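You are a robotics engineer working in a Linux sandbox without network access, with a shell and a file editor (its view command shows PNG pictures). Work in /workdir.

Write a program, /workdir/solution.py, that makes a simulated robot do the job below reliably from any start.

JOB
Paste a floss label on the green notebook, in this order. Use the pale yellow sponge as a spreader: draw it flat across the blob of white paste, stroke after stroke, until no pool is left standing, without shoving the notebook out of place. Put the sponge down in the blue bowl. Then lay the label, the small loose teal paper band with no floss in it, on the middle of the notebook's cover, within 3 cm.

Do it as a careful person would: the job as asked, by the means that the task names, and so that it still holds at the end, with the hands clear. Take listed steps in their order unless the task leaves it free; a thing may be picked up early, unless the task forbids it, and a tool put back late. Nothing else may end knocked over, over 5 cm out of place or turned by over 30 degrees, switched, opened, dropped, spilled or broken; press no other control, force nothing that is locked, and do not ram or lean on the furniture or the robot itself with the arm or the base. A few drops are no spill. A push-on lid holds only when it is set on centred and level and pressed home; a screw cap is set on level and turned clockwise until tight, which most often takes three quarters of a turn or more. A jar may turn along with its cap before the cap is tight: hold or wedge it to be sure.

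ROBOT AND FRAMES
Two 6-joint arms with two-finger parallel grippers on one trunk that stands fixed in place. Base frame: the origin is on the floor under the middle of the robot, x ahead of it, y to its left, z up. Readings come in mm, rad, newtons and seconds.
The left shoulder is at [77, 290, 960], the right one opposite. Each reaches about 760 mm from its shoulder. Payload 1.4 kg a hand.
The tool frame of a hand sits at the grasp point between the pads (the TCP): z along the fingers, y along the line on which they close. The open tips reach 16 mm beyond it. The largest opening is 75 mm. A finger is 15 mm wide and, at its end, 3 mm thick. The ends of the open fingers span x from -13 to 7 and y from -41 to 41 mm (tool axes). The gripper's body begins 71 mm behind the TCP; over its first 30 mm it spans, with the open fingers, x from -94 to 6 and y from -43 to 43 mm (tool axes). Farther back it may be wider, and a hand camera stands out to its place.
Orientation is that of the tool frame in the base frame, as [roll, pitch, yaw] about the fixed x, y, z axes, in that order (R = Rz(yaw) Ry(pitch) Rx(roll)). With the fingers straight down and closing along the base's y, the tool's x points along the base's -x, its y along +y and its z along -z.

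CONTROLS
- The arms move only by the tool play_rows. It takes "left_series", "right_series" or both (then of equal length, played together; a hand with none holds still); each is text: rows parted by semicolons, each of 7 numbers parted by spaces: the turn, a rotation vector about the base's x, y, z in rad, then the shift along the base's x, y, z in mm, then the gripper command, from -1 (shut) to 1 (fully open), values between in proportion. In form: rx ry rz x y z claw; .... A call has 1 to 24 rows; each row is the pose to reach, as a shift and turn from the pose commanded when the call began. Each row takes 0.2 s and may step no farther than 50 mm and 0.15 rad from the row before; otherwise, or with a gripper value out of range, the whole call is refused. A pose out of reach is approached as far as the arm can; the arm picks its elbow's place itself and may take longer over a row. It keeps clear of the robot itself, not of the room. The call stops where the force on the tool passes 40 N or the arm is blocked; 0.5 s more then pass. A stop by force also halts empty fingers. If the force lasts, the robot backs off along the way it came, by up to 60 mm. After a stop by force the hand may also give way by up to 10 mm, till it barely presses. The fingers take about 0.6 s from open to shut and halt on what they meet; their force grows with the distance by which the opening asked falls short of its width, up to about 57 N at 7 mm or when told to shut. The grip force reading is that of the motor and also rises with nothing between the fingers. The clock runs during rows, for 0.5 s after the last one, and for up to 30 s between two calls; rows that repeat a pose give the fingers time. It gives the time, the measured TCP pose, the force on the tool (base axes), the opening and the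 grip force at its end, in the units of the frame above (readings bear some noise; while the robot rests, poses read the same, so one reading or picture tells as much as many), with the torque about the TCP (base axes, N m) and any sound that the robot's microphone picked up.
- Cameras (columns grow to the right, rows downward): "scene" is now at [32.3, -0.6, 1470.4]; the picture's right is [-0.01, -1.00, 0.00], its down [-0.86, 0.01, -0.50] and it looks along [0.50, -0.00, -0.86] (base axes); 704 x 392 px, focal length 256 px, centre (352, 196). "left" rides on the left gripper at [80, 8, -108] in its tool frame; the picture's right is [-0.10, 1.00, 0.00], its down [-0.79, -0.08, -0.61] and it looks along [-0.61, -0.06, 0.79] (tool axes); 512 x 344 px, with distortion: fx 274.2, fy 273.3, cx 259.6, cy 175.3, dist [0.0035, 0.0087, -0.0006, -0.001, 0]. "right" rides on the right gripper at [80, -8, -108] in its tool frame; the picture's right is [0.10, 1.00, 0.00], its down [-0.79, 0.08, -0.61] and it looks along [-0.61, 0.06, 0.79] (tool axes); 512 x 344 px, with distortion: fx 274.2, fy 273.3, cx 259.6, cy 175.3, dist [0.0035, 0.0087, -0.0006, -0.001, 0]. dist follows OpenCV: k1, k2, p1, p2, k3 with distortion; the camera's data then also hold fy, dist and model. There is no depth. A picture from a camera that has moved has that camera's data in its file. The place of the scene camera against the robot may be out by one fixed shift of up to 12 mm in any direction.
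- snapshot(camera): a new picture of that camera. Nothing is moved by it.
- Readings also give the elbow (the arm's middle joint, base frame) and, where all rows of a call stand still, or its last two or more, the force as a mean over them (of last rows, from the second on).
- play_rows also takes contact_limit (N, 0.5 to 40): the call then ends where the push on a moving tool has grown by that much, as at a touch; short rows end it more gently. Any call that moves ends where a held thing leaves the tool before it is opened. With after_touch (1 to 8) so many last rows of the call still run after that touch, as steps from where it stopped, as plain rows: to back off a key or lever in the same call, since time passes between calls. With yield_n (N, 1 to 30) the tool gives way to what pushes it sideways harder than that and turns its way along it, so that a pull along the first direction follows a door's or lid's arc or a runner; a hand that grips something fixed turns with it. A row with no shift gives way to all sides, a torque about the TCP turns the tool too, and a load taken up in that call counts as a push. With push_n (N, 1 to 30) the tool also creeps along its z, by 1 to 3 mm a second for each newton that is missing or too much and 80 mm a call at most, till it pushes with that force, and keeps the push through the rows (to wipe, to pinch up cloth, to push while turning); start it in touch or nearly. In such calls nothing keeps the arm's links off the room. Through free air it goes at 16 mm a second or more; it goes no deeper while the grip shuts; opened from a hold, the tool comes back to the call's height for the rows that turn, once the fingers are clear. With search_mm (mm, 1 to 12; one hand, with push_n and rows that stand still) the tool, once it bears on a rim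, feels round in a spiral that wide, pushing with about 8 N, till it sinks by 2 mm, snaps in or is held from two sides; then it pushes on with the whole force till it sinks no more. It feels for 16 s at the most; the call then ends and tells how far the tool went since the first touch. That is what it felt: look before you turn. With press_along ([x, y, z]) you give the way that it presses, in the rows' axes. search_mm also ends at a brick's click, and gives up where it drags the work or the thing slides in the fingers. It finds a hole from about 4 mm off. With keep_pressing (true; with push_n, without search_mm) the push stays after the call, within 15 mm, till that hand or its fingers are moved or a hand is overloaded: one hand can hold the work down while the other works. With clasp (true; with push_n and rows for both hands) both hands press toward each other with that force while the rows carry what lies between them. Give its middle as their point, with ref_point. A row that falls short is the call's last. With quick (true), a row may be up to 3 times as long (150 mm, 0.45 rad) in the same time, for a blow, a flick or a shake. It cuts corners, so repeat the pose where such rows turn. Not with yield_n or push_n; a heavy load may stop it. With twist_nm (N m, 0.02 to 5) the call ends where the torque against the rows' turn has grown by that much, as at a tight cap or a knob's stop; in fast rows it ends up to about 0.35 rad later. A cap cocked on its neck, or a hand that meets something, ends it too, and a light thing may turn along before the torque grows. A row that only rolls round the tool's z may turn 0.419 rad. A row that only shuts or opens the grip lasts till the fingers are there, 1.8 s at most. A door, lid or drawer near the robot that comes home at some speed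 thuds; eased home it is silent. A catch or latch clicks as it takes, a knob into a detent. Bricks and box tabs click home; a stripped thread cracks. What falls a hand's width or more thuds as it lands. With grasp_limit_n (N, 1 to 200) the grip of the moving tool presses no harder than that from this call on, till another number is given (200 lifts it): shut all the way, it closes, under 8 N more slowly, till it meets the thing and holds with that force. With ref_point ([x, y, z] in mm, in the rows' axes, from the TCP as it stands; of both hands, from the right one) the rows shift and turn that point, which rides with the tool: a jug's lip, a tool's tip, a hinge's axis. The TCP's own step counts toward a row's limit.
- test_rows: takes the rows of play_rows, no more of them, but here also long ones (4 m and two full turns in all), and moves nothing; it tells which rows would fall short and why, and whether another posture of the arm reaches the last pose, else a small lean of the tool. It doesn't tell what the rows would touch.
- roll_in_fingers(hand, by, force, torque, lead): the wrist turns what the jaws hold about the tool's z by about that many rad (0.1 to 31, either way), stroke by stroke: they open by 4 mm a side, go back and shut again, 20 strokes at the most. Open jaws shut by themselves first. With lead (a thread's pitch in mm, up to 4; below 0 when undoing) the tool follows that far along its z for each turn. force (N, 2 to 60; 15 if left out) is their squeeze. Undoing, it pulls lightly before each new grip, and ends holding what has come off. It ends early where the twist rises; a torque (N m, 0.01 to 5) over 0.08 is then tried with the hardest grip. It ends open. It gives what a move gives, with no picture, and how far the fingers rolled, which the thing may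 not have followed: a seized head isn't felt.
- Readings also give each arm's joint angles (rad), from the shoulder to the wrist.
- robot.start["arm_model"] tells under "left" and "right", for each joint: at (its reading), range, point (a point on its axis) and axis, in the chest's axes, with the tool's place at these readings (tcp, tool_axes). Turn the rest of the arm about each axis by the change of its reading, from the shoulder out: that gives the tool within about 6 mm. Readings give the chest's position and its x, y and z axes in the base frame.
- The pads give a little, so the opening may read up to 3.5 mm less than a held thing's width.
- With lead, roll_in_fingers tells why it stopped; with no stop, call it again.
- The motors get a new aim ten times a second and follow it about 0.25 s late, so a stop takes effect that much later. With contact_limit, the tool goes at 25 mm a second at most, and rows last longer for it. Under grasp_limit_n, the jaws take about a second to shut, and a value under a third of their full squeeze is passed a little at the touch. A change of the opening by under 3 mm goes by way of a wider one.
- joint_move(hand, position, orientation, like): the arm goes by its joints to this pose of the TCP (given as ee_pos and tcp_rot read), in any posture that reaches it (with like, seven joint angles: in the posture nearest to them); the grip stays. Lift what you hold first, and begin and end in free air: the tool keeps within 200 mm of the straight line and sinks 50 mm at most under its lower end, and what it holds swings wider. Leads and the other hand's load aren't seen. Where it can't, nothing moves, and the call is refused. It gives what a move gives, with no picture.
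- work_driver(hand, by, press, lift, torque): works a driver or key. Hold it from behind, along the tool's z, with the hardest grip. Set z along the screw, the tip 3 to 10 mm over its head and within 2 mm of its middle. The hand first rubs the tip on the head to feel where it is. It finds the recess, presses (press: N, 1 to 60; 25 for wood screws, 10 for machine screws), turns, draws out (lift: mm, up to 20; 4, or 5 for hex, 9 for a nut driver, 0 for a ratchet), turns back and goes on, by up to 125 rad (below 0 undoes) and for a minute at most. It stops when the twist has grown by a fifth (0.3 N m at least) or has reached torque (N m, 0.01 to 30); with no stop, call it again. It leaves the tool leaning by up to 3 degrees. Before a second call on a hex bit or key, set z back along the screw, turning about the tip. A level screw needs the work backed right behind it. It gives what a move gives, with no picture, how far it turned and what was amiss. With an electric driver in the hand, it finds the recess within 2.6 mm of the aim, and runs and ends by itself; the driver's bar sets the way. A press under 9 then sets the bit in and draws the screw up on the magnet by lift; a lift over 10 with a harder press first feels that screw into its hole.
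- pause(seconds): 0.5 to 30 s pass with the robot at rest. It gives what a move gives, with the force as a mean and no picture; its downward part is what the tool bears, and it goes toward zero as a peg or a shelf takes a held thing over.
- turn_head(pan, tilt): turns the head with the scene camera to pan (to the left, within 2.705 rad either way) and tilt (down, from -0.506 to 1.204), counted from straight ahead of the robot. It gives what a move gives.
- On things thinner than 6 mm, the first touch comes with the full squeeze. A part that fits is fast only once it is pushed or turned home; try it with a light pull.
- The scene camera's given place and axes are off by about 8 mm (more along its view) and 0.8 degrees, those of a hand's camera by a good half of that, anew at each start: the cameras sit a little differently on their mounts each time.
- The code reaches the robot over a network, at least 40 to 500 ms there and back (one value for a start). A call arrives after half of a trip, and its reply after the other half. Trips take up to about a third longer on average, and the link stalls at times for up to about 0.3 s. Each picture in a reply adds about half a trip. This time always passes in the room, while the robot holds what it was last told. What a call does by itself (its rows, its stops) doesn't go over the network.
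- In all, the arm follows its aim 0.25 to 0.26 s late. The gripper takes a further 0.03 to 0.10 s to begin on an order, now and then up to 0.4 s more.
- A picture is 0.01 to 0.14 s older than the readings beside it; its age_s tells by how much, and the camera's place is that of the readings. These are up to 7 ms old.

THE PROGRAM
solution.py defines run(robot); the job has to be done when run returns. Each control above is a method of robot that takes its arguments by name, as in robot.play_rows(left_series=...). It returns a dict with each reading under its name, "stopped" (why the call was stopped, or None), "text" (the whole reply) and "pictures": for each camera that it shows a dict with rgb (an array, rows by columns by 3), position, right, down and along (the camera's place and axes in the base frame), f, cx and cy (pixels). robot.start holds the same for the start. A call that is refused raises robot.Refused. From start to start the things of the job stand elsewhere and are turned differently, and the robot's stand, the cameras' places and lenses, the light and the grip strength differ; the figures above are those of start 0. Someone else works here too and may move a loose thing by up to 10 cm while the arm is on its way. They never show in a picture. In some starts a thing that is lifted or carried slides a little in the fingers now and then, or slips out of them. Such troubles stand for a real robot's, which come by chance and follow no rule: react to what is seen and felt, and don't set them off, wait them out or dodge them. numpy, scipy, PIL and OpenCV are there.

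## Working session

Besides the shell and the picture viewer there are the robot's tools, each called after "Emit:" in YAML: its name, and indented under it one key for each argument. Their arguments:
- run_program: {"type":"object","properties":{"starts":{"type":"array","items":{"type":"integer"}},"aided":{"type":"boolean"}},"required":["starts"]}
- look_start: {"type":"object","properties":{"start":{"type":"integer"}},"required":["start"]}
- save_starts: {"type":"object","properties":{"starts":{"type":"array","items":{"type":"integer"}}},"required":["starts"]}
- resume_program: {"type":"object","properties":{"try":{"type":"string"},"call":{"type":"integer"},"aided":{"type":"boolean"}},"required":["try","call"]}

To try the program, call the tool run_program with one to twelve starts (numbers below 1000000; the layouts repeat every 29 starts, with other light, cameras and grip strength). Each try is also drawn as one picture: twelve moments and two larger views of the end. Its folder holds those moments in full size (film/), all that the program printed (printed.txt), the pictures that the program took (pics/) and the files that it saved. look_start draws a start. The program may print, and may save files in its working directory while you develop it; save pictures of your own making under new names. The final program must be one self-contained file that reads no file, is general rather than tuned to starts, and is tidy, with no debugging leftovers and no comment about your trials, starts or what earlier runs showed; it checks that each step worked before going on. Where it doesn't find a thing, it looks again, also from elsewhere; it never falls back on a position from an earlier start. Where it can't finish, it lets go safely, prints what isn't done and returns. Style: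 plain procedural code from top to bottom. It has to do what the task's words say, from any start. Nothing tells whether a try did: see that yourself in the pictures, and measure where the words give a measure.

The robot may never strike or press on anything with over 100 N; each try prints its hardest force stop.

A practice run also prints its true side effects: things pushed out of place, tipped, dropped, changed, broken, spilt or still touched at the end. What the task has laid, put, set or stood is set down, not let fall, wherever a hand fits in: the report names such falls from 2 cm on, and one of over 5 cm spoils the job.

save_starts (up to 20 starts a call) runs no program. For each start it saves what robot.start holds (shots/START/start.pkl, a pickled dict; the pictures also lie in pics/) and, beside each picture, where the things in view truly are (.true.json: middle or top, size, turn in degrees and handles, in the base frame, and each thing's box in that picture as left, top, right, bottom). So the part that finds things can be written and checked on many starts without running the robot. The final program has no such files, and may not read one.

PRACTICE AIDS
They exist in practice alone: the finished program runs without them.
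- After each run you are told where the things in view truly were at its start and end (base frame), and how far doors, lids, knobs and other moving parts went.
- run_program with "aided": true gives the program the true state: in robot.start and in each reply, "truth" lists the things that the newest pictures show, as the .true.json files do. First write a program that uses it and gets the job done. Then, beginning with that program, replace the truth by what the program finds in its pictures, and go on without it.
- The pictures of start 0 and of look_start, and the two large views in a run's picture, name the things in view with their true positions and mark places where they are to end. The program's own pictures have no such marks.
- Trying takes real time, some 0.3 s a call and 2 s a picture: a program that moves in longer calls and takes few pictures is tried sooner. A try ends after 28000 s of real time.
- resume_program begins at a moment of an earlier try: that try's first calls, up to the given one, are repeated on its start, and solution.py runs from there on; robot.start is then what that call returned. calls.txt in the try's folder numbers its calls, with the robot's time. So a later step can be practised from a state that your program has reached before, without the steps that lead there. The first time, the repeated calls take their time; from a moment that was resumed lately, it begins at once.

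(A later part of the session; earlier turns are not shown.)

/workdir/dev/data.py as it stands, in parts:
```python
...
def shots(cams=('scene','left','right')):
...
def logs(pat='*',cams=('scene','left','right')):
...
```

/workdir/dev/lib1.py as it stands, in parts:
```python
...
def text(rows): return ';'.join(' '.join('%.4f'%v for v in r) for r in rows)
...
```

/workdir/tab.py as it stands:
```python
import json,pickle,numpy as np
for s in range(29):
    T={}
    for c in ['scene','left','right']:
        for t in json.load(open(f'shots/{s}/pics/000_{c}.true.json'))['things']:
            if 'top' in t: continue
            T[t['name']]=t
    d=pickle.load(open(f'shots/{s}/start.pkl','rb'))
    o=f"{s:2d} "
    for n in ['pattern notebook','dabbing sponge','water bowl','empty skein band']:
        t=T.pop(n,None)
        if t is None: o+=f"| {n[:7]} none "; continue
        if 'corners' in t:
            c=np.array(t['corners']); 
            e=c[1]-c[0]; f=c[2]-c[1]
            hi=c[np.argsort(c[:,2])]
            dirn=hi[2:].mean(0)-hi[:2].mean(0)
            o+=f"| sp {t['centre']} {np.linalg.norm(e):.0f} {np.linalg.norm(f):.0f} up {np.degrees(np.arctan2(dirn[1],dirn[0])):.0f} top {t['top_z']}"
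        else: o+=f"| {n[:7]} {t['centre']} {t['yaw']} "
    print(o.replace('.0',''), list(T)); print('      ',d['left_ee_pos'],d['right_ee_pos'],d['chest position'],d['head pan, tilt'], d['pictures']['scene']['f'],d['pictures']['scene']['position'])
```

```bash
cd /workdir; cat dev/vis0.py dev/data.py dev/t4.py dev/mont.py dev/tab.py
```

```text
import numpy as np, cv2
from scipy import ndimage as ndi
from scipy.optimize import least_squares
from scipy.spatial.transform import Rotation as Rot
def rv(v): return cv2.Rodrigues(np.asarray(v,float))[0]
def vec(R): return Rot.from_matrix(R).as_rotvec()
def cam_of(pic):
    R=np.array([pic['right'],pic['down'],pic['along']],float).T
    u,_,v=np.linalg.svd(R)
    K=np.array([[pic['f'],0,pic['cx']],[0,pic.get('fy',pic['f']),pic['cy']],[0,0,1.]])
    return dict(R=u@v,t=np.array(pic['position'],float),K=K,d=np.array(pic.get('dist',np.zeros(5)),float))
def project(c,P):
    X=(np.asarray(P,float).reshape(-1,3)-c['t'])@c['R']
    x=X[:,0]/np.maximum(X[:,2],1); y=X[:,1]/np.maximum(X[:,2],1); r=np.minimum(x*x+y*y,2)
    k1,k2,p1,p2,k3=c['d']; s=1+r*(k1+r*(k2+r*k3))
    return np.c_[x*s+2*p1*x*y+p2*(r+2*x*x),y*s+p1*(r+2*y*y)+2*p2*x*y]@c['K'][:2,:2]+c['K'][:2,2]
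def rays(c,uv):
    n=cv2.undistortPoints(np.asarray(uv,float).reshape(-1,1,2),c['K'],c['d']).reshape(-1,2)
    return np.c_[n,np.ones(len(n))]@c['R'].T
def on_plane(c,uv,z):
    d=rays(c,uv); return c['t']+d*((z-c['t'][2])/np.minimum(d[:,2],-1e-3))[:,None]
def chroma(rgb):
    L=np.log(cv2.GaussianBlur(rgb.astype(np.float32),(0,0),.7)+8)
    v=L.mean(2); a=L[...,1]-L[...,0]; b=L[...,1]-L[...,2]
    m=(v>np.percentile(v,65))&(rgb.max(2)<253)
    return a-np.median(a[m]),b-np.median(b[m]),v-np.median(v[m])
def cover_points(pic):
    a,b,v=chroma(pic['rgb'])
    m=((a>.2)&(b>.1)&(v>-1.6)).astype(np.uint8)
    m=cv2.morphologyEx(m,cv2.MORPH_OPEN,np.ones((3,3),np.uint8))
    n,lab,st,_=cv2.connectedComponentsWithStats(m)
    k=1+np.argmax(st[1:,4])
    return lab==k,a,b,v
def edges(c,pic,Rn,pn,reach,feat,half=(74,105)):
    a,b,v=feat
    P=[];N=[];I=[]
    for i,(ax,sg) in enumerate([(0,1),(0,-1),(1,1),(1,-1)]):
        s=np.arange(-half[1-ax]+6,half[1-ax]-5,2.)
        q=np.zeros((len(s),3)); q[:,ax]=sg*half[ax]; q[:,1-ax]=s
        P.append(q); n=np.zeros_like(q); n[:,ax]=sg; N.append(n); I+=[i]*len(s)
    P=np.vstack(P);N=np.vstack(N);I=np.array(I)
    T=np.cross(N,[0,0,1])
    u=project(c,P@Rn.T+pn); t=project(c,(P+T)@Rn.T+pn)-u; o=project(c,(P+N)@Rn.T+pn)-u
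    n=np.c_[t[:,1],-t[:,0]]; n/=np.linalg.norm(n,axis=1)[:,None]+1e-9; n*=np.sign((n*o).sum(1))[:,None]
    s=np.arange(-reach-4,reach+4.1,.5)
    U=(u[:,None]+s[None,:,None]*n[:,None]).astype(np.float32)
    g=lambda im: cv2.remap(im,U[...,0],U[...,1],cv2.INTER_LINEAR,borderValue=np.nan)
    A=g(a); V=g(v); E=np.exp(V)
    out=[];ok=[]
    for k in range(len(P)):
        e=E[k]; ins=(A[k]>.15)&(V[k]>-1.6)
        d=np.nan_to_num(np.gradient(e))
        cand=[j for j in range(8,len(s)-8) if ins[j-7:j-3].all() and d[j]>=d[j-1] and d[j]>d[j+1] and e[j+5]>e[j-5]*1.25 and A[k,j+6]<.6*A[k,j-6]]
        if not cand: ok.append(False); out.append(u[k]); continue
        j=max(cand,key=lambda j:d[j]); w=np.maximum(d[j-3:j+4],0)
        ok.append(True); out.append(u[k]+n[k]*(w@s[j-3:j+4]/w.sum()))
    ok=np.array(ok)
    return P[ok],np.array(out)[ok],n[ok],I[ok]
def fit_cover(pic,z=772,half=(74,105)):
    c=cam_of(pic); m,a,b,v=cover_points(pic)
    cs=max(cv2.findContours(m.astype(np.uint8),cv2.RETR_EXTERNAL,cv2.CHAIN_APPROX_NONE)[0],key=len)[:,0].astype(float)
    W=on_plane(c,cs,z)
    (x,y),(w,h),ang=cv2.minAreaRect(W[:,:2].astype(np.float32))
    H,Wd=m.shape
    dark=ndi.minimum_filter(v,5)<-1.35
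    keep=(cs[:,0]>2)&(cs[:,1]>2)&(cs[:,0]<Wd-3)&(cs[:,1]<H-3)
    br=ndi.maximum_filter(v,7)>-.45
    keep&=br[cs[:,1].astype(int),cs[:,0].astype(int)]
    D=rays(c,cs[keep])
    def res(p,p0):
        R=rv([p[3],p[4],0])@rv([0,0,p[5]])
        o=(c['t']-p[:3])@R; d=D@R; q=o+d*(-o[2]/d[:,2])[:,None]
        e=np.abs(q[:,:2])-half
        return np.r_[e.max(1),(p[2]-z)/5,p[3:5]*15]
    best=None
    for an in (ang,ang+90):
        p0=np.array([x,y,z,0,0,np.radians(an)])
        s=least_squares(res,p0,args=(p0,),loss='cauchy',f_scale=3,x_scale=[1,1,1,.01,.01,.01])
        if best is None or s.cost<best.cost: best=s
    p=best.x
    for reach in (5,2):
        P,U,N,I=edges(c,pic,rv([p[3],p[4],0])@rv([0,0,p[5]]),p[:3],reach,(a,b,v),half)
        def r2(p):
            R=rv([p[3],p[4],0])@rv([0,0,p[5]])
            return np.r_[((project(c,P@R.T+p[:3])-U)*N).sum(1),(p[2]-z)/30,p[3:5]*3]
        s=least_squares(r2,p,loss='cauchy',f_scale=.4,x_scale=[1,1,1,.01,.01,.01]); p=s.x
    good=np.abs(s.fun[:-3])<.7
    return p,np.bincount(I[good],minlength=4),np.sqrt(np.mean(s.fun[:-3][good]**2)),U,good
import pickle,json,glob,numpy as np
def shots(cams=('scene','left','right')):
    for s in range(29):
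        d=pickle.load(open(f'/workdir/shots/{s}/start.pkl','rb'))
        T={}
        for c in ['scene','left','right']:
            for t in json.load(open(f'/workdir/shots/{s}/pics/000_{c}.true.json'))['things']:
                if 'centre' in t: T[t['name']]=t
        for c in cams:
            B={t['name']:t.get('box') for t in json.load(open(f'/workdir/shots/{s}/pics/000_{c}.true.json'))['things'] if 'centre' in t}
            yield f's{s}',c,d['pictures'][c],T,d,B
def logs(pat='*',cams=('scene','left','right')):
    for f in sorted(glob.glob(f'/workdir/runs/{pat}/log.pkl')):
        L=pickle.load(open(f,'rb')); T={}; st={}
        for i,(tag,r) in enumerate(L):
            if 't' in r: st=r
            B={}
            for t in r.get('truth') or []:
                if 'centre' in t: T[t['name']]=t; B[t['name']]=1
            if i==0: continue
            for c,p in r.get('pictures',{}).items():
                if c in cams: yield f.split('/')[-2]+f':{i}',c,p,dict(T),st,B
import sys; sys.path.insert(0,'dev')
from vis0 import *
from data import *
np.set_printoptions(suppress=True,linewidth=200,precision=2)
def tones(pic):
    cam=cam_of(pic); rgb=pic['rgb']
    L=np.log(cv2.GaussianBlur(rgb.astype(np.float32),(0,0),.6)+8)
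    T=np.dstack([L[...,1]-L[...,0],L[...,1]-L[...,2],L.mean(2)])
    vv,uu=np.mgrid[2:rgb.shape[0]:4,2:rgb.shape[1]:4].reshape(2,-1)
    W=on_plane(cam,np.c_[uu,vv],760); t=T[vv,uu]
    m=(W[:,0]>250)&(W[:,0]<760)&(np.abs(W[:,1])<600)&(rgb[vv,uu].max(1)<252)
    m&=t[:,2]>np.percentile(t[m,2],95)-.4
    ref=np.median(t[m],0)
    return T-ref,ref
R={}
for name,c,pic,T,st,B in shots():
    t,ref=tones(pic); R.setdefault('ref',[]).append(ref)
    for n,b in B.items():
        if not b: continue
        b=np.array(b); b[[0,2]]=b[[0,2]].clip(0,t.shape[1]-1); b[[1,3]]=b[[1,3]].clip(0,t.shape[0]-1)
        if n=='empty skein band':
            x=t[max(b[1]-2,0):b[3]+3,max(b[0]-2,0):b[2]+3].reshape(-1,3); v=x[np.argsort(-x[:,0])[:6]].mean(0)
        else:
            w,h=(b[2]-b[0])//4,(b[3]-b[1])//4
            x=t[b[1]+h:b[3]-h,b[0]+w:b[2]-w].reshape(-1,3); x=x[x[:,2]>-1.1]
            if len(x)<20: continue
            v=np.median(x,0)
        R.setdefault((n,c=='scene'),[]).append(v)
for k,v in R.items():
    print(k,len(v)); print(np.percentile(np.array(v),[0,10,50,90,100],axis=0).T)
import sys,glob
from PIL import Image, ImageDraw
# usage: mont.py run cam [first last cols crop scale]
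d,cam=sys.argv[1:3]; a=sys.argv[3:]
f=sorted(x for c in cam.split(',') for x in glob.glob(f'runs/{d}/pics/*_{c}.png'))
f=f[int(a[0]) if a else 1:(int(a[1]) or None) if len(a)>1 else None]
cols=int(a[2]) if len(a)>2 else 3
crop=tuple(map(int,a[3].split(','))) if len(a)>3 and a[3]!='-' else None
k=float(a[4]) if len(a)>4 else 1
ims=[]
for x in f:
    im=Image.open(x).convert('RGB')
    if crop: im=im.crop(crop)
    im=im.resize((int(im.width*k),int(im.height*k)),Image.BICUBIC)
    ImageDraw.Draw(im).text((3,3),x.split('/')[-1][:-4],fill=(255,0,0)); ims.append(im)
w=max(i.width for i in ims); h=max(i.height for i in ims)
W=Image.new('RGB',(w*cols,h*((len(ims)+cols-1)//cols)))
for i,im in enumerate(ims): W.paste(im,(w*(i%cols),h*(i//cols)))
W.save('pics/h.png'); print(len(ims),W.size)cat: dev/tab.py: No such file or directory
```

```bash
cd /workdir; cat tab.py; python tab.py; ls start0/pics; cat dev/e3.py dev/e4.py dev/e5.py
```

```text
import json,pickle,numpy as np
for s in range(29):
    T={}
    for c in ['scene','left','right']:
        for t in json.load(open(f'shots/{s}/pics/000_{c}.true.json'))['things']:
            if 'top' in t: continue
            T[t['name']]=t
    d=pickle.load(open(f'shots/{s}/start.pkl','rb'))
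    o=f"{s:2d} "
    for n in ['pattern notebook','dabbing sponge','water bowl','empty skein band']:
        t=T.pop(n,None)
        if t is None: o+=f"| {n[:7]} none "; continue
        if 'corners' in t:
            c=np.array(t['corners']); 
            e=c[1]-c[0]; f=c[2]-c[1]
            hi=c[np.argsort(c[:,2])]
            dirn=hi[2:].mean(0)-hi[:2].mean(0)
            o+=f"| sp {t['centre']} {np.linalg.norm(e):.0f} {np.linalg.norm(f):.0f} up {np.degrees(np.arctan2(dirn[1],dirn[0])):.0f} top {t['top_z']}"
        else: o+=f"| {n[:7]} {t['centre']} {t['yaw']} "
    print(o.replace('.0',''), list(T)); print('      ',d['left_ee_pos'],d['right_ee_pos'],d['chest position'],d['head pan, tilt'], d['pictures']['scene']['f'],d['pictures']['scene']['position'])
 0 | pattern [540, 50, 766] 0 | sp [485, -141, 774] 48 71 up 107 top 788| water b [563, -369, 788] 86 | empty s none  []
       [305.2, 132.3, 972.7] [251.6, -475.6, 1008.0] [0.1, -0.2, 960.0] [-0.009, 1.042] 256.3 [ 3.2300e+01 -6.0000e-01  1.4704e+03]
 1 | pattern [497, 63, 766] -97 | sp [432, -203, 774] 70 47 up -103 top 788| water b [514, -400, 788] -155 | empty s [432, 453, 763] 115  ['floss cone']
       [320.5, 98.6, 972.4] [298.0, -150.0, 997.3] [-0.0, -0.0, 960.2] [-0.148, 1.042] 263.9 [  31.5  -11.6 1470.5]
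 2 | pattern [540, 50, 766] 0 | sp [412, -122, 774] 47 70 up -27 top 788| water b [588, -386, 788] -98 | empty s [419, 325, 763] 45  ['floss cone', 'practice hoop']
       [314.0, 119.4, 972.9] [339.8, -199.2, 972.9] [0.0, -0.0, 960.1] [0.195, 0.852] 284.9 [  45.1   18.  1486.8]
 3 | pattern [481, -8, 766] 175 | sp [465, -183, 774] 70 46 up 0 top 788| water b [494, -438, 788] -54 | empty s [503, 347, 763] 106  ['winder crank']
       [320.7, 96.5, 972.9] [241.9, -484.2, 969.9] [0.1, 0.1, 959.9] [-0.042, 0.838] 303.6 [  47.8   -3.9 1488.2]
 4 | pattern [440, 100, 766] 0 | sp [394, -89, 774] 47 70 up 101 top 788| water b [400, -322, 788] 159 | empty s [531, 306, 763] 179  ['floss cone', 'practice hoop', 'winder chuck']
       [311.1, 115.2, 972.5] [314.6, -107.5, 972.4] [0.0, 0.1, 959.9] [0.119, 1.19] 316.4 [  18.5    7.7 1459.9]
 5 | pattern [471, 3, 766] 172 | sp [380, -185, 774] 47 70 up 141 top 788| water b [446, -373, 788] -50 | empty s [381, 227, 763] 103  ['floss cone', 'practice hoop']
       [268.9, 45.5, 973.3] [337.4, -204.4, 972.4] [-0.0, -0.0, 959.9] [-0.019, 1.049] 296.2 [ 3.1700e+01 -1.4000e+00  1.4699e+03]
 6 | pattern [540, 45, 766] 2 | sp [498, -110, 774] 46 71 up -168 top 788| water b [449, -322, 788] -107 | empty s [400, 214, 763] 21  []
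       [297.8, 145.9, 973.2] [253.8, -472.8, 970.8] [-0.0, -0.1, 959.9] [-0.147, 0.887] 293.5 [  43.5  -13.3 1483.6]
 7 | pattern [440, 50, 766] 0 | sp [414, -132, 774] 47 71 up 176 top 788| water b [467, -386, 788] 32 | empty s [406, 193, 763] 41  ['winder crank', 'winder chuck', 'floss cone']
       [312.4, 121.8, 972.6] [245.0, -482.7, 970.1] [-0.0, -0.0, 960.0] [-0.34, 1.105] 245.8 [  22.7  -24.3 1465.7]
 8 | pattern [440, 50, 766] 0 | sp [382, -104, 774] 71 48 up -100 top 788| water b [362, -363, 788] -52 | empty s [304, 411, 763] 60  ['practice hoop', 'floss cone']
       [312.8, 120.7, 972.5] [305.2, -131.6, 972.6] [0.1, -0.1, 959.9] [-0.08, 1.201] 305.8 [  17.9   -5.1 1459.2]
 9 | pattern [490, 50, 766] 0 | sp [367, -119, 774] 70 47 up 46 top 788| water b [428, -388, 788] 7 | empty s [465, 315, 763] 10  ['practice hoop', 'floss cone']
       [318.7, 97.1, 973.5] [308.3, -125.2, 972.8] [0.0, 0.2, 960.0] [-0.038, 0.862] 236.4 [  46.1   -3.5 1485.8]
10 | pattern [440, 0, 766] 0 | sp [351, -219, 774] 72 48 up -117 top 788| water b [354, -407, 788] 153 | empty s [504, 179, 763] -95  ['floss cone', 'practice hoop', 'winder chuck']
       [264.7, 64.3, 998.5] [305.7, -247.4, 972.2] [-0.0, -0.1, 960.2] [-0.499, 0.941] 245.9 [  29.9  -41.4 1478.8]
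11 | pattern [440, 50, 766] 0 | sp [317, -200, 774] 47 70 up 125 top 788| water b [407, -394, 788] 141 | empty s [299, 224, 763] -141  ['floss cone', 'winder chuck', 'practice hoop', 'winder crank', 'empty spool']
       [262.3, 80.3, 1002.4] [340.4, -249.2, 972.1] [-0.2, 0.2, 960.1] [-0.248, 0.96] 261.1 [  36.4  -20.8 1477.2]
12 | pattern [440, 50, 766] 0 | sp [371, -125, 774] 70 48 up -144 top 788| water b [430, -363, 788] 97 | empty s [491, 397, 763] -82  ['practice hoop']
       [311.2, 117.4, 972.9] [256.8, -89.5, 1000.9] [0.0, -0.1, 960.0] [-0.147, 0.972] 290.3 [  37.2  -12.3 1476.3]
13 | pattern [440, 50, 766] 0 | sp [329, -161, 774] 70 47 up 44 top 788| water b [390, -331, 788] -50 | empty s [466, 430, 763] -168  ['practice hoop', 'floss cone']
       [293.0, 159.5, 972.4] [308.9, -123.3, 972.3] [0.1, 0.0, 960.0] [-0.005, 1.026] 314.7 [ 3.3600e+01 -5.0000e-01  1.4717e+03]
14 | pattern [540, 0, 766] 0 | sp [520, -177, 774] 46 71 up 0 top 788| water b [510, -393, 788] -49 | empty s [583, 138, 763] -160  []
       [267.1, 52.3, 993.2] [234.5, -491.3, 1011.7] [-0.1, -0.1, 960.0] [-0.363, 0.869] 308.1 [  39.7  -32.6 1485.3]
15 | pattern [440, 100, 766] 0 | sp [417, -79, 774] 47 70 up -39 top 788| water b [408, -316, 788] -116 | empty s [336, 266, 763] -44  ['practice hoop', 'floss cone', 'winder chuck']
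       [292.9, 160.9, 972.4] [320.9, -92.1, 973.0] [-0.0, -0.1, 960.0] [0.33, 1.201] 246.0 [  14.6   20.7 1459.2]
16 | pattern [540, 50, 766] 0 | sp [474, -236, 774] 71 47 up 71 top 788| water b [569, -396, 788] 138 | empty s [416, 324, 763] 95  []
       [322.0, 89.8, 973.2] [249.1, -479.3, 1012.8] [-0.2, 0.0, 960.0] [-0.031, 0.787] 238.1 [  51.    -3.1 1492.9]
17 | pattern [540, 50, 766] 0 | sp [423, -129, 774] 70 47 up 63 top 788| water b [511, -332, 788] 74 | empty s [395, 211, 763] -19  []
       [305.3, 131.4, 972.8] [298.9, -148.5, 972.5] [0.0, 0.1, 959.9] [0.017, 1.047] 278.6 [3.1800e+01 1.3000e+00 1.4701e+03]
18 | pattern [490, 50, 766] 0 | sp [366, -111, 774] 47 70 up 131 top 788| water b [500, -356, 788] 83 | empty s [440, 343, 763] 133  ['practice hoop', 'floss cone']
       [246.8, 115.4, 1024.6] [315.5, -105.6, 972.5] [-0.0, -0.2, 960.1] [0.147, 1.023] 258.7 [  33.1   11.7 1472. ]
19 | pattern [490, 0, 766] 0 | sp [408, -193, 774] 47 69 up -84 top 788| water b [473, -337, 788] -4 | empty s [554, 237, 763] -4  ['practice hoop']
       [320.1, 100.5, 972.2] [294.4, -156.3, 972.2] [-0.2, 0.0, 959.9] [0.126, 1.121] 289.0 [  24.9    8.9 1464.6]
20 | pattern [490, 100, 766] 0 | sp [457, -75, 774] 48 70 up -11 top 788| water b [484, -349, 788] 106 | empty s [484, 304, 763] -102  ['floss cone', 'practice hoop']
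       [311.1, 117.9, 972.9] [300.3, -143.0, 972.2] [-0.0, -0.0, 959.9] [0.07, 1.119] 260.8 [  25.4    5.  1464.7]
21 | pattern [440, 50, 766] 0 | sp [319, -117, 774] 47 70 up -55 top 788| water b [377, -316, 788] 146 | empty s [432, 363, 763] -39  ['practice hoop', 'floss cone']
       [311.6, 125.3, 972.7] [313.9, -111.6, 972.7] [-0.1, -0.0, 960.1] [0.068, 1.136] 252.4 [  23.9    4.7 1463.4]
22 | pattern [490, 0, 766] 0 | sp [402, -234, 774] 46 71 up -8 top 788| water b [451, -405, 788] -78 | empty s [526, 282, 763] 125  ['floss cone', 'practice hoop']
       [268.2, 57.1, 995.3] [342.9, -196.1, 972.6] [-0.0, 0.1, 959.8] [-0.349, 1.04] 292.8 [  27.7  -26.8 1470.6]
23 | pattern [481, 18, 766] 102 | sp [437, -120, 774] 47 70 up 90 top 788| water b [389, -332, 788] 178 | empty s [576, 315, 763] -20  ['practice hoop']
       [250.0, 107.0, 1023.8] [303.4, -138.9, 1003.3] [0.1, -0.1, 960.0] [-0.021, 0.958] 248.2 [  39.2   -1.8 1477.4]
24 | pattern [490, 50, 766] 0 | sp [445, -170, 774] 71 48 up -100 top 788| water b [547, -357, 788] 179 | empty s [392, 236, 763] 33  ['winder crank']
       [259.7, 86.8, 1024.0] [248.6, -478.8, 1015.6] [-0.0, 0.2, 959.9] [-0.351, 0.894] 297.4 [  38.5  -30.9 1483. ]
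25 | pattern [440, 50, 766] 0 | sp [411, -176, 774] 47 70 up -43 top 788| water b [405, -345, 788] -166 | empty s [427, 373, 763] -130  ['winder crank', 'winder chuck', 'floss cone']
       [311.7, 117.8, 973.2] [258.0, -464.7, 1018.8] [0.1, 0.0, 959.9] [-0.086, 1.201] 301.9 [  17.8   -5.4 1459.3]
26 | pattern [425, 42, 766] 180 | sp [369, -154, 774] 47 70 up 95 top 788| water b [342, -312, 788] -93 | empty s [530, 310, 763] 106  ['practice hoop', 'floss cone']
       [302.8, 139.8, 972.7] [303.2, -137.8, 972.6] [0.2, 0.1, 960.1] [-0.202, 1.117] 309.7 [  24.4  -14.5 1464.9]
27 | pattern [490, 50, 766] 0 | sp [417, -230, 774] 70 47 up -122 top 788| water b [498, -404, 788] -125 | empty s [406, 377, 763] 123  ['winder crank', 'winder chuck']
       [257.0, 88.7, 1001.8] [251.4, -477.1, 970.1] [-0.0, -0.2, 960.1] [-0.026, 1.114] 241.5 [  26.1   -1.8 1465.1]
28 | pattern [437, 111, 766] -83 | sp [323, -99, 774] 71 48 up -120 top 788| water b [390, -240, 788] -94 | empty s [336, 240, 763] -12  ['practice hoop']
       [300.3, 146.9, 1008.5] [263.6, -70.8, 1009.7] [-0.0, 0.1, 960.0] [0.012, 1.077] 302.5 [2.9300e+01 9.0000e-01 1.4679e+03]
000_left.json
000_left.png
000_right.json
000_right.png
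000_scene.json
000_scene.png
def sponge_pose():
    t=truth('dabbing sponge'); c=np.array(t['corners']); e=c[1]-c[0]; f=c[2]-c[1]
    if np.linalg.norm(f)>np.linalg.norm(e): e=f
    return np.array(t['centre']),np.arctan2(e[1],e[0])
def tr(robot):
    snap(robot,'right'); t=truth('dabbing sponge'); n=truth('pattern notebook')
    say('   sponge',t['centre'],[c[2] for c in t['corners']],t['top_z'],'nb',n['centre'],n['yaw'])
def run(robot):
    note(robot.start,'start')
    park(robot,'left'); park(robot,'right')
    note(robot.turn_head(pan=0,tilt=1.0),'head')
    snap(robot,'scene','scene')
    h='right'
    nb=np.array(truth('pattern notebook')['centre'])
    sp,yaw=sponge_pose(); b=bearing(h,sp)
    yaw=b+(yaw-b+np.pi/2)%np.pi-np.pi/2
    bn=bearing(h,nb)
    lean=least_lean(h,nb+[0,0,80],bn)
    say('lean',np.degrees(lean),'yaw',np.degrees(yaw))
    R=down(yaw,lean)
    sp=sp-12*np.array([np.cos(yaw),np.sin(yaw),0])
    swing(robot,h,sp+[0,0,110],R)
    move(robot,h,sp+[0,0,25],R)
    r=rel(robot,h,[(0,0,-2*i) for i in range(1,24)],contact_limit=5,tag='touch')
    z0=pos(h)[2]
    move(robot,h,[*sp[:2],z0+10],R)
    move(robot,h,[*sp[:2],z0+10],R)
    rel(robot,h,[(0,0,0)]*3,g=32/37.5-1,tag='grip'); tr(robot)
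    rel(robot,h,[(0,0,20),(0,0,50),(0,0,70)],tag='lift'); tr(robot)
    R=down(bn,lean)
    u=np.array([np.cos(bn),np.sin(bn),0]); v=np.array([-u[1],u[0],0])
    c=nb-12*u
    swing(robot,h,c+[0,0,80]-50*v,R); tr(robot)
    move(robot,h,c+[0,0,55]-50*v,R); tr(robot)
    for i in range(7):
        rel(robot,h,[(0,0,-2),(0,0,-4)],tag='dn'); tr(robot)
        if truth('dabbing sponge')['centre'][2]<787.5: break
    rel(robot,h,[(0,0,-2),(0,0,-4)],tag='dn'); tr(robot)
    for k in range(4):
        sg=1-2*(k%2)
        rel(robot,h,[v*sg*10*i for i in range(1,11)],tag='stroke'); tr(robot)
    rel(robot,h,[(0,0,20),(0,0,40)],tag='lift')
    rel(robot,h,[-u*25*i+[0,0,10*i] for i in range(1,4)],tag='back'); tr(robot); snap(robot,'scene')
    dump()
def tr(robot,c='left'):
    snap(robot,c); t=truth('dabbing sponge'); n=truth('pattern notebook')
    say('   sponge',t['centre'],t['top_z'],'nb',n['centre'],n['yaw'])
def run(robot):
    note(robot.start,'start'); S['arm_model']=AM; GRIP['right']=32/37.5-1
    note(robot.pause(seconds=.5))
    h='right'; nb=np.array([497,63,766.])
    bn=bearing(h,nb)
    u=np.array([np.cos(bn),np.sin(bn),0]); v=np.array([-u[1],u[0],0])
    c=nb-16*u
    swing(robot,'left',[425,215,870],down(-.95,.3)); tr(robot)
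    move(robot,h,c-52*v+[0,0,50],None)
    rel(robot,h,[(0,0,-2*i) for i in range(1,24)],contact_limit=3,tag='touch'); tr(robot)
    rel(robot,h,[(0,0,-1),(0,0,-3)],tag='dn')
    def to(s,dz=0):
        d=c+s*v-pos(h); d[2]=dz
        n=int(np.ceil(np.linalg.norm(d)/10))
        rel(robot,h,[d*i/n for i in range(1,n+1)],tag='to%d'%s)
    to(-22); to(-60); tr(robot)
    to(0); to(-60); tr(robot)
    for k in range(5):
        to(45); to(-60); tr(robot)
    for k in range(5):
        rel(robot,h,[(0,0,-3),(0,0,-6)],tag='dn')
        to(45); to(-60); tr(robot)
    snap(robot,'right')
    dump()
def tr(robot,c='left'):
    snap(robot,c); t=truth('empty skein band')
    say('   label',t['centre'],t['yaw'],t['tilt'],t['size'])
def lower(robot,h,xy):
    zs=[pos(h)[2]]
    for i in range(16):
        d=np.r_[.5*(xy-pos(h)[:2]),-5]
        rel(robot,h,[d/2,d],tag='dn'); zs.append(pos(h)[2])
        if len(zs)>3 and zs[-3]-zs[-1]<2.5: break
def run(robot):
    note(robot.start,'start')
    park(robot,'left'); park(robot,'right')
    note(robot.turn_head(pan=0,tilt=1.0),'head')
    snap(robot,'scene','scene')
    h='left'
    nb=np.array(truth('pattern notebook')['centre'])
    for k,(off,w) in enumerate([(0,15),(90,24)]):
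        t=truth('empty skein band'); p=np.array(t['centre']); b=bearing(h,p)
        yaw=b+(np.radians(t['yaw']+off)-b+np.pi/2)%np.pi-np.pi/2
        R=down(yaw,.3)
        swing(robot,h,p+[0,0,14]-110*R[:,2],R,g=.3); tr(robot)
        move(robot,h,p+[0,0,14]-30*R[:,2],R); tr(robot)
        lower(robot,h,p[:2]); tr(robot)
        rel(robot,h,[(0,0,3),(0,0,6)])
        rel(robot,h,[(0,0,0)]*3,g=-1,tag='grip',grasp_limit_n=6); tr(robot)
        rel(robot,h,[(0,0,10),(0,0,25),(0,0,40)],tag='lift'); tr(robot)
        q=p[:2] if k==0 else nb[:2]
        if k: swing(robot,h,[*q,820],down(bearing(h,q),.3)); tr(robot)
        lower(robot,h,q); tr(robot)
        rel(robot,h,[(0,0,0)]*3,g=.2,tag='open'); tr(robot)
        rel(robot,h,[(0,0,10),(0,0,25),(0,0,50)],tag='lift'); tr(robot)
    snap(robot,'scene')
    dump()
```

View /workdir/start0/pics/000_scene.png

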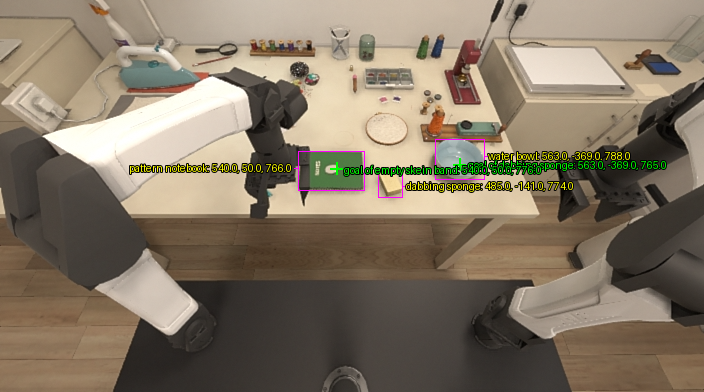

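```bash
cd /workdir; cat > dev/lm.py <<'E'
import sys; sys.path.insert(0,'/workdir/dev')
from data import *
from PIL import Image, ImageDraw
# usage: lm.py runpat cams first last cols [crop] [scale]
pat,cam=sys.argv[1:3]; a=sys.argv[3:]
f=list(logs(pat,cam.split(',')))
f=f[int(a[0]):(int(a[1]) or None)]
cols=int(a[2])
crop=tuple(map(int,a[3].split(','))) if len(a)>3 and a[3]!='-' else None
k=float(a[4]) if len(a)>4 else 1
ims=[]
for x in f:
    im=Image.fromarray(x[2]['rgb'])
    if crop: im=im.crop(crop)
    im=im.resize((int(im.width*k),int(im.height*k)),Image.BICUBIC)
    ImageDraw.Draw(im).text((3,3),x[0],fill=(255,0,0)); ims.append(im)
w=max(i.width for i in ims); h=max(i.height for i in ims)
W=Image.new('RGB',(w*cols,h*((len(ims)+cols-1)//cols)))
for i,im in enumerate(ims): W.paste(im,(w*(i%cols),h*(i//cols)))
W.save('/workdir/pics/h.png'); print(len(ims),W.size)
E
python dev/lm.py 007_start1 right 0 0 4 - 0.8; cp pics/h.png pics/h1.png; python dev/lm.py 009_start1 left 0 0 4 - 0.8; cp pics/h.png pics/h2.png;  python dev/lm.py 008_start1 left 0 0 5 - 0.6
```

```text
17 (1636, 1375)
17 (1636, 1375)
14 (1535, 618)
```

View /workdir/pics/h1.png

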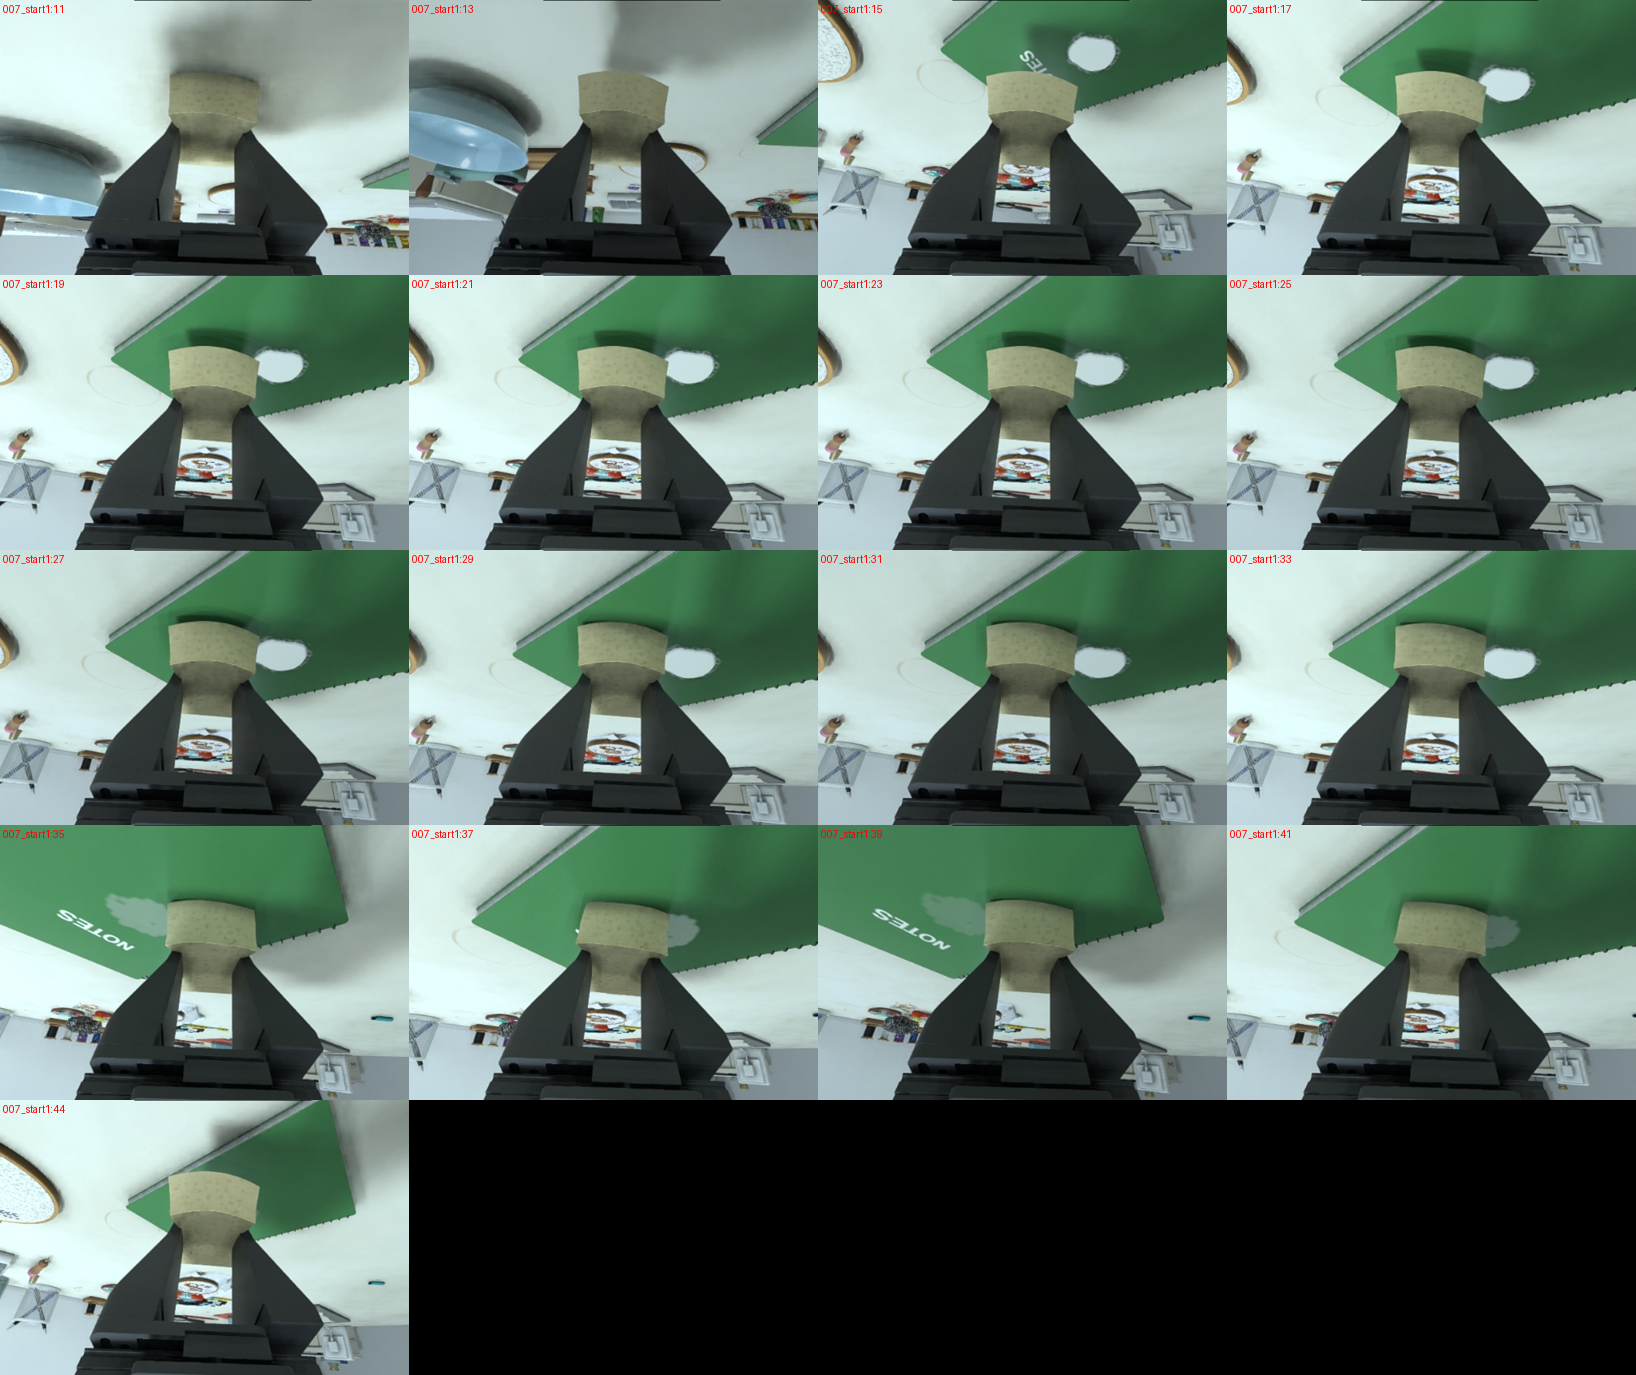

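View /workdir/pics/h2.png

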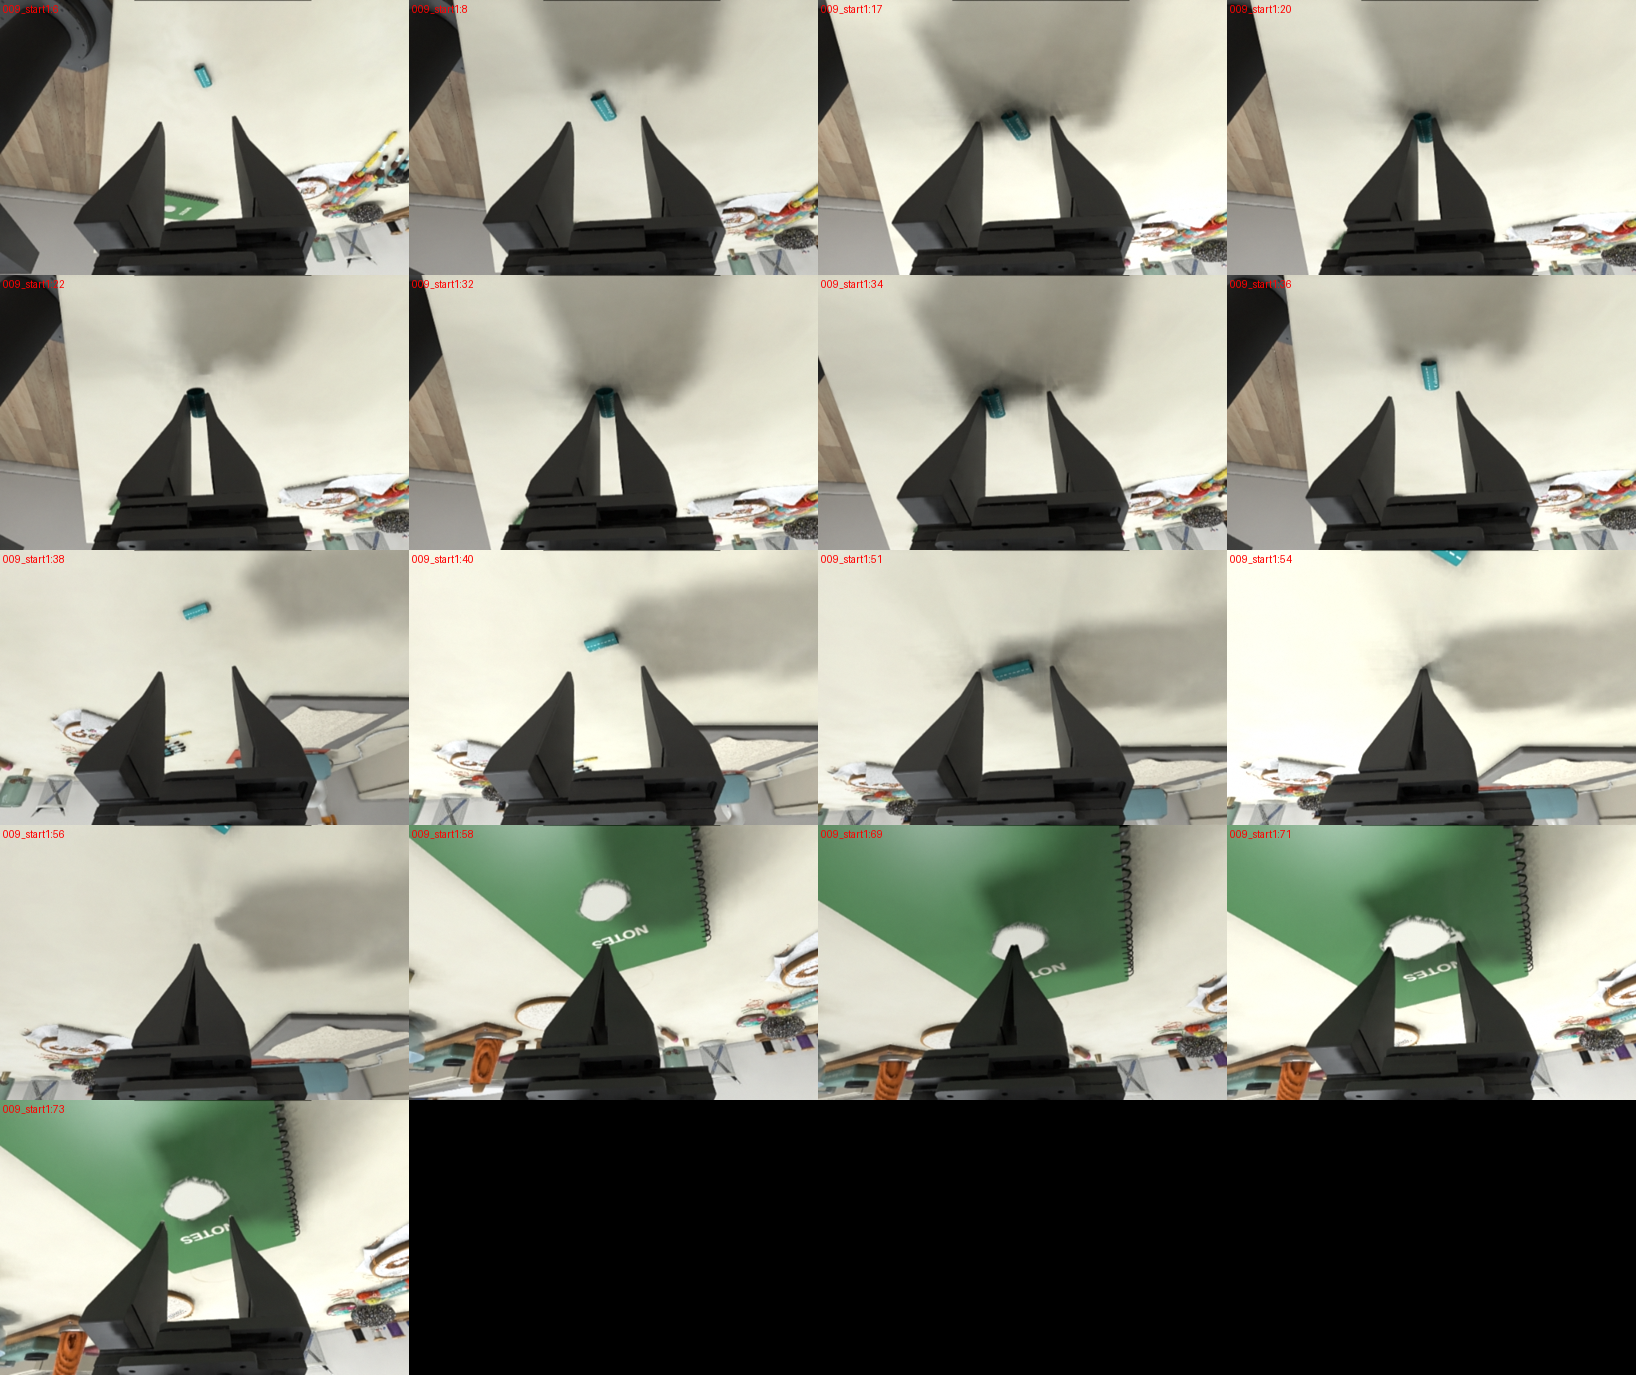

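View /workdir/pics/h.png

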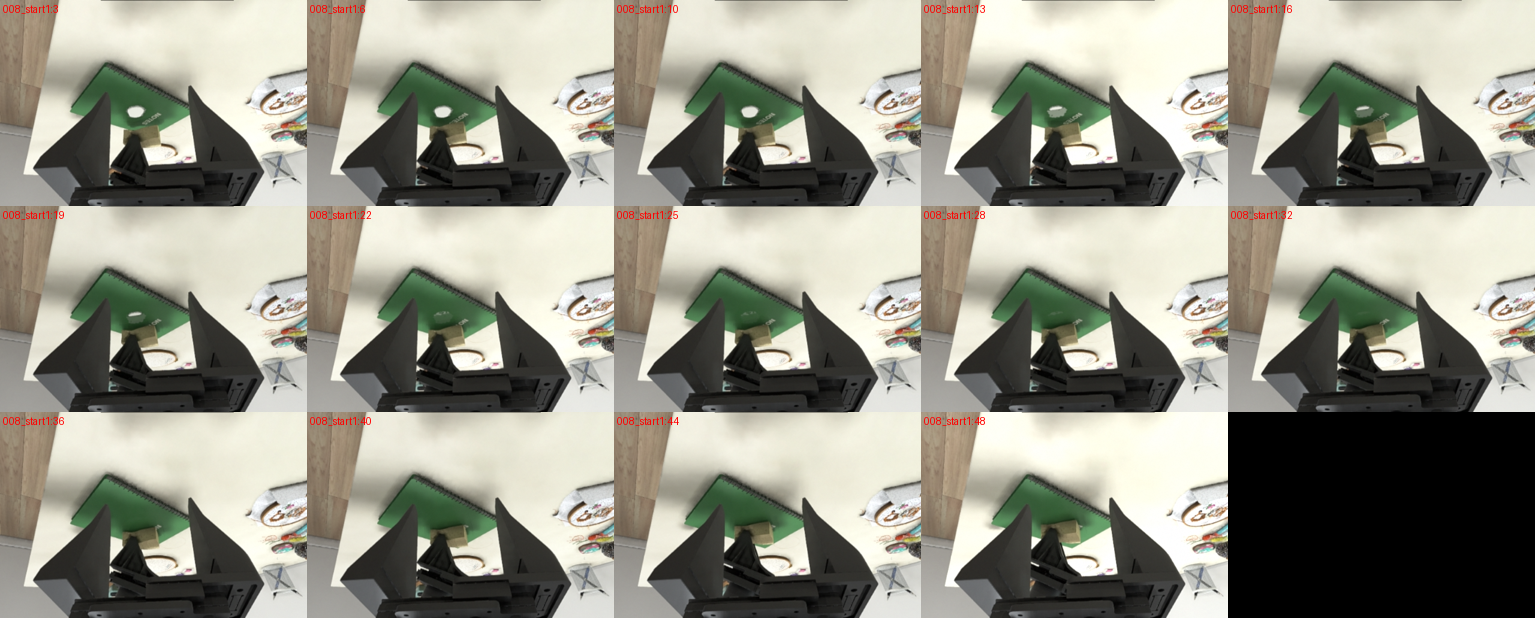

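```bash
cd /workdir; cat > dev/v1.py <<'E'
import cv2
import numpy as np
from scipy import ndimage
from scipy.optimize import least_squares
from scipy.spatial.transform import Rotation

TABLE = 760.0
SIZES = {"sponge": (70, 47, 28), "label": (26, 13, 6), "notebook": (210, 148, 12), "bowl": (154, 154, 56)}
BOWL_RINGS = ((77, 56), (70, 35), (58, 15), (40, 0))

def turn(rotation_vector):
    return cv2.Rodrigues(np.asarray(rotation_vector, float))[0]

def sight_lines(view, pixels):
    flat = cv2.undistortPoints(np.asarray(pixels, float).reshape(-1, 1, 2), view["K"], view["dist"])[:, 0]
    lines = np.c_[flat, np.ones(len(flat))] @ view["axes"].T
    return lines / np.linalg.norm(lines, axis=1, keepdims=True)

def on_plane(view, pixels, z):
    lines = sight_lines(view, pixels)
    return view["eye"] + lines * ((z - view["eye"][2]) / np.minimum(lines[:, 2:], -1e-3))

def project(view, points):
    local = (np.reshape(points, (-1, 3)) - view["eye"]) @ view["axes"]
    local[:, 2] = np.maximum(local[:, 2], np.hypot(local[:, 0], local[:, 1]) / 3 + 1)
    return cv2.projectPoints(local, np.zeros(3), np.zeros(3), view["K"], view["dist"])[0][:, 0]

def make_view(picture):
    u, _, v = np.linalg.svd(np.array([picture["right"], picture["down"], picture["along"]], float).T)
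    view = {"axes": u @ v, "eye": np.array(picture["position"], float),
            "K": np.array([[picture["f"], 0, picture["cx"]], [0, picture.get("fy", picture["f"]), picture["cy"]], [0, 0, 1.0]]),
            "dist": np.array(picture.get("dist", np.zeros(5)), float)}
    rgb = picture["rgb"]
    log = np.log(cv2.GaussianBlur(rgb.astype(np.float32), (0, 0), 0.7) + 8)
    tones = np.dstack([log[..., 1] - log[..., 0], log[..., 1] - log[..., 2], log.mean(2)])
    rows, cols = np.mgrid[2:rgb.shape[0]:4, 2:rgb.shape[1]:4].reshape(2, -1)
    ground, sample = on_plane(view, np.c_[cols, rows], TABLE), tones[rows, cols]
    bare = (ground[:, 0] > 250) & (ground[:, 0] < 760) & (np.abs(ground[:, 1]) < 600) & (rgb[rows, cols].max(1) < 252)
    bare &= (np.abs(sample[:, 0]) < .16) & (sample[:, 1] > -.14) & (sample[:, 1] < .4)
    if bare.sum() < 50:
        bare[:] = True
    bare &= sample[:, 2] > np.percentile(sample[bare, 2], 95) - 0.4
    view['ref'] = np.median(sample[bare], 0)
    view["cool"], view["warm"], view["light"] = np.moveaxis(tones - view['ref'], 2, 0)
    return view
E
cat > dev/t5.py <<'E'
import sys; sys.path.insert(0,'dev')
from v1 import *
from data import *
from PIL import Image
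np.set_printoptions(suppress=True,linewidth=200,precision=2)
refs=[]
for name,c,pic,T,st,B in list(shots())+list(logs()):
    refs.append(make_view(pic)['ref'])
print(np.percentile(refs,[0,1,10,50,90,99,100],axis=0).T)
L=[x for x in shots(('right',)) if 'dabbing sponge' in x[5]][:7]+list(logs('007*',('right',)))[0:3:2]+list(logs('009*',('left',)))[2:3]
ims=[]
for name,c,pic,T,st,B in L:
    v=make_view(pic)
    f=lambda x,s: cv2.applyColorMap(np.clip(128+x*s,0,255).astype(np.uint8),cv2.COLORMAP_JET)[...,::-1]
    ims.append(cv2.resize(np.hstack([pic['rgb'],f(v['warm'],500)]),None,fx=.7,fy=.7,interpolation=cv2.INTER_AREA))
Image.fromarray(np.vstack([np.hstack(ims[i:i+2]) for i in range(0,10,2)])).save('pics/h.png')
E
python dev/t5.py
```

```text
[[-0.1  -0.1  -0.08 -0.05  0.1   0.1   0.1 ]
 [ 0.01  0.02  0.02  0.13  0.15  0.17  0.18]
 [ 5.11  5.13  5.2   5.32  5.46  5.5   5.51]]
```

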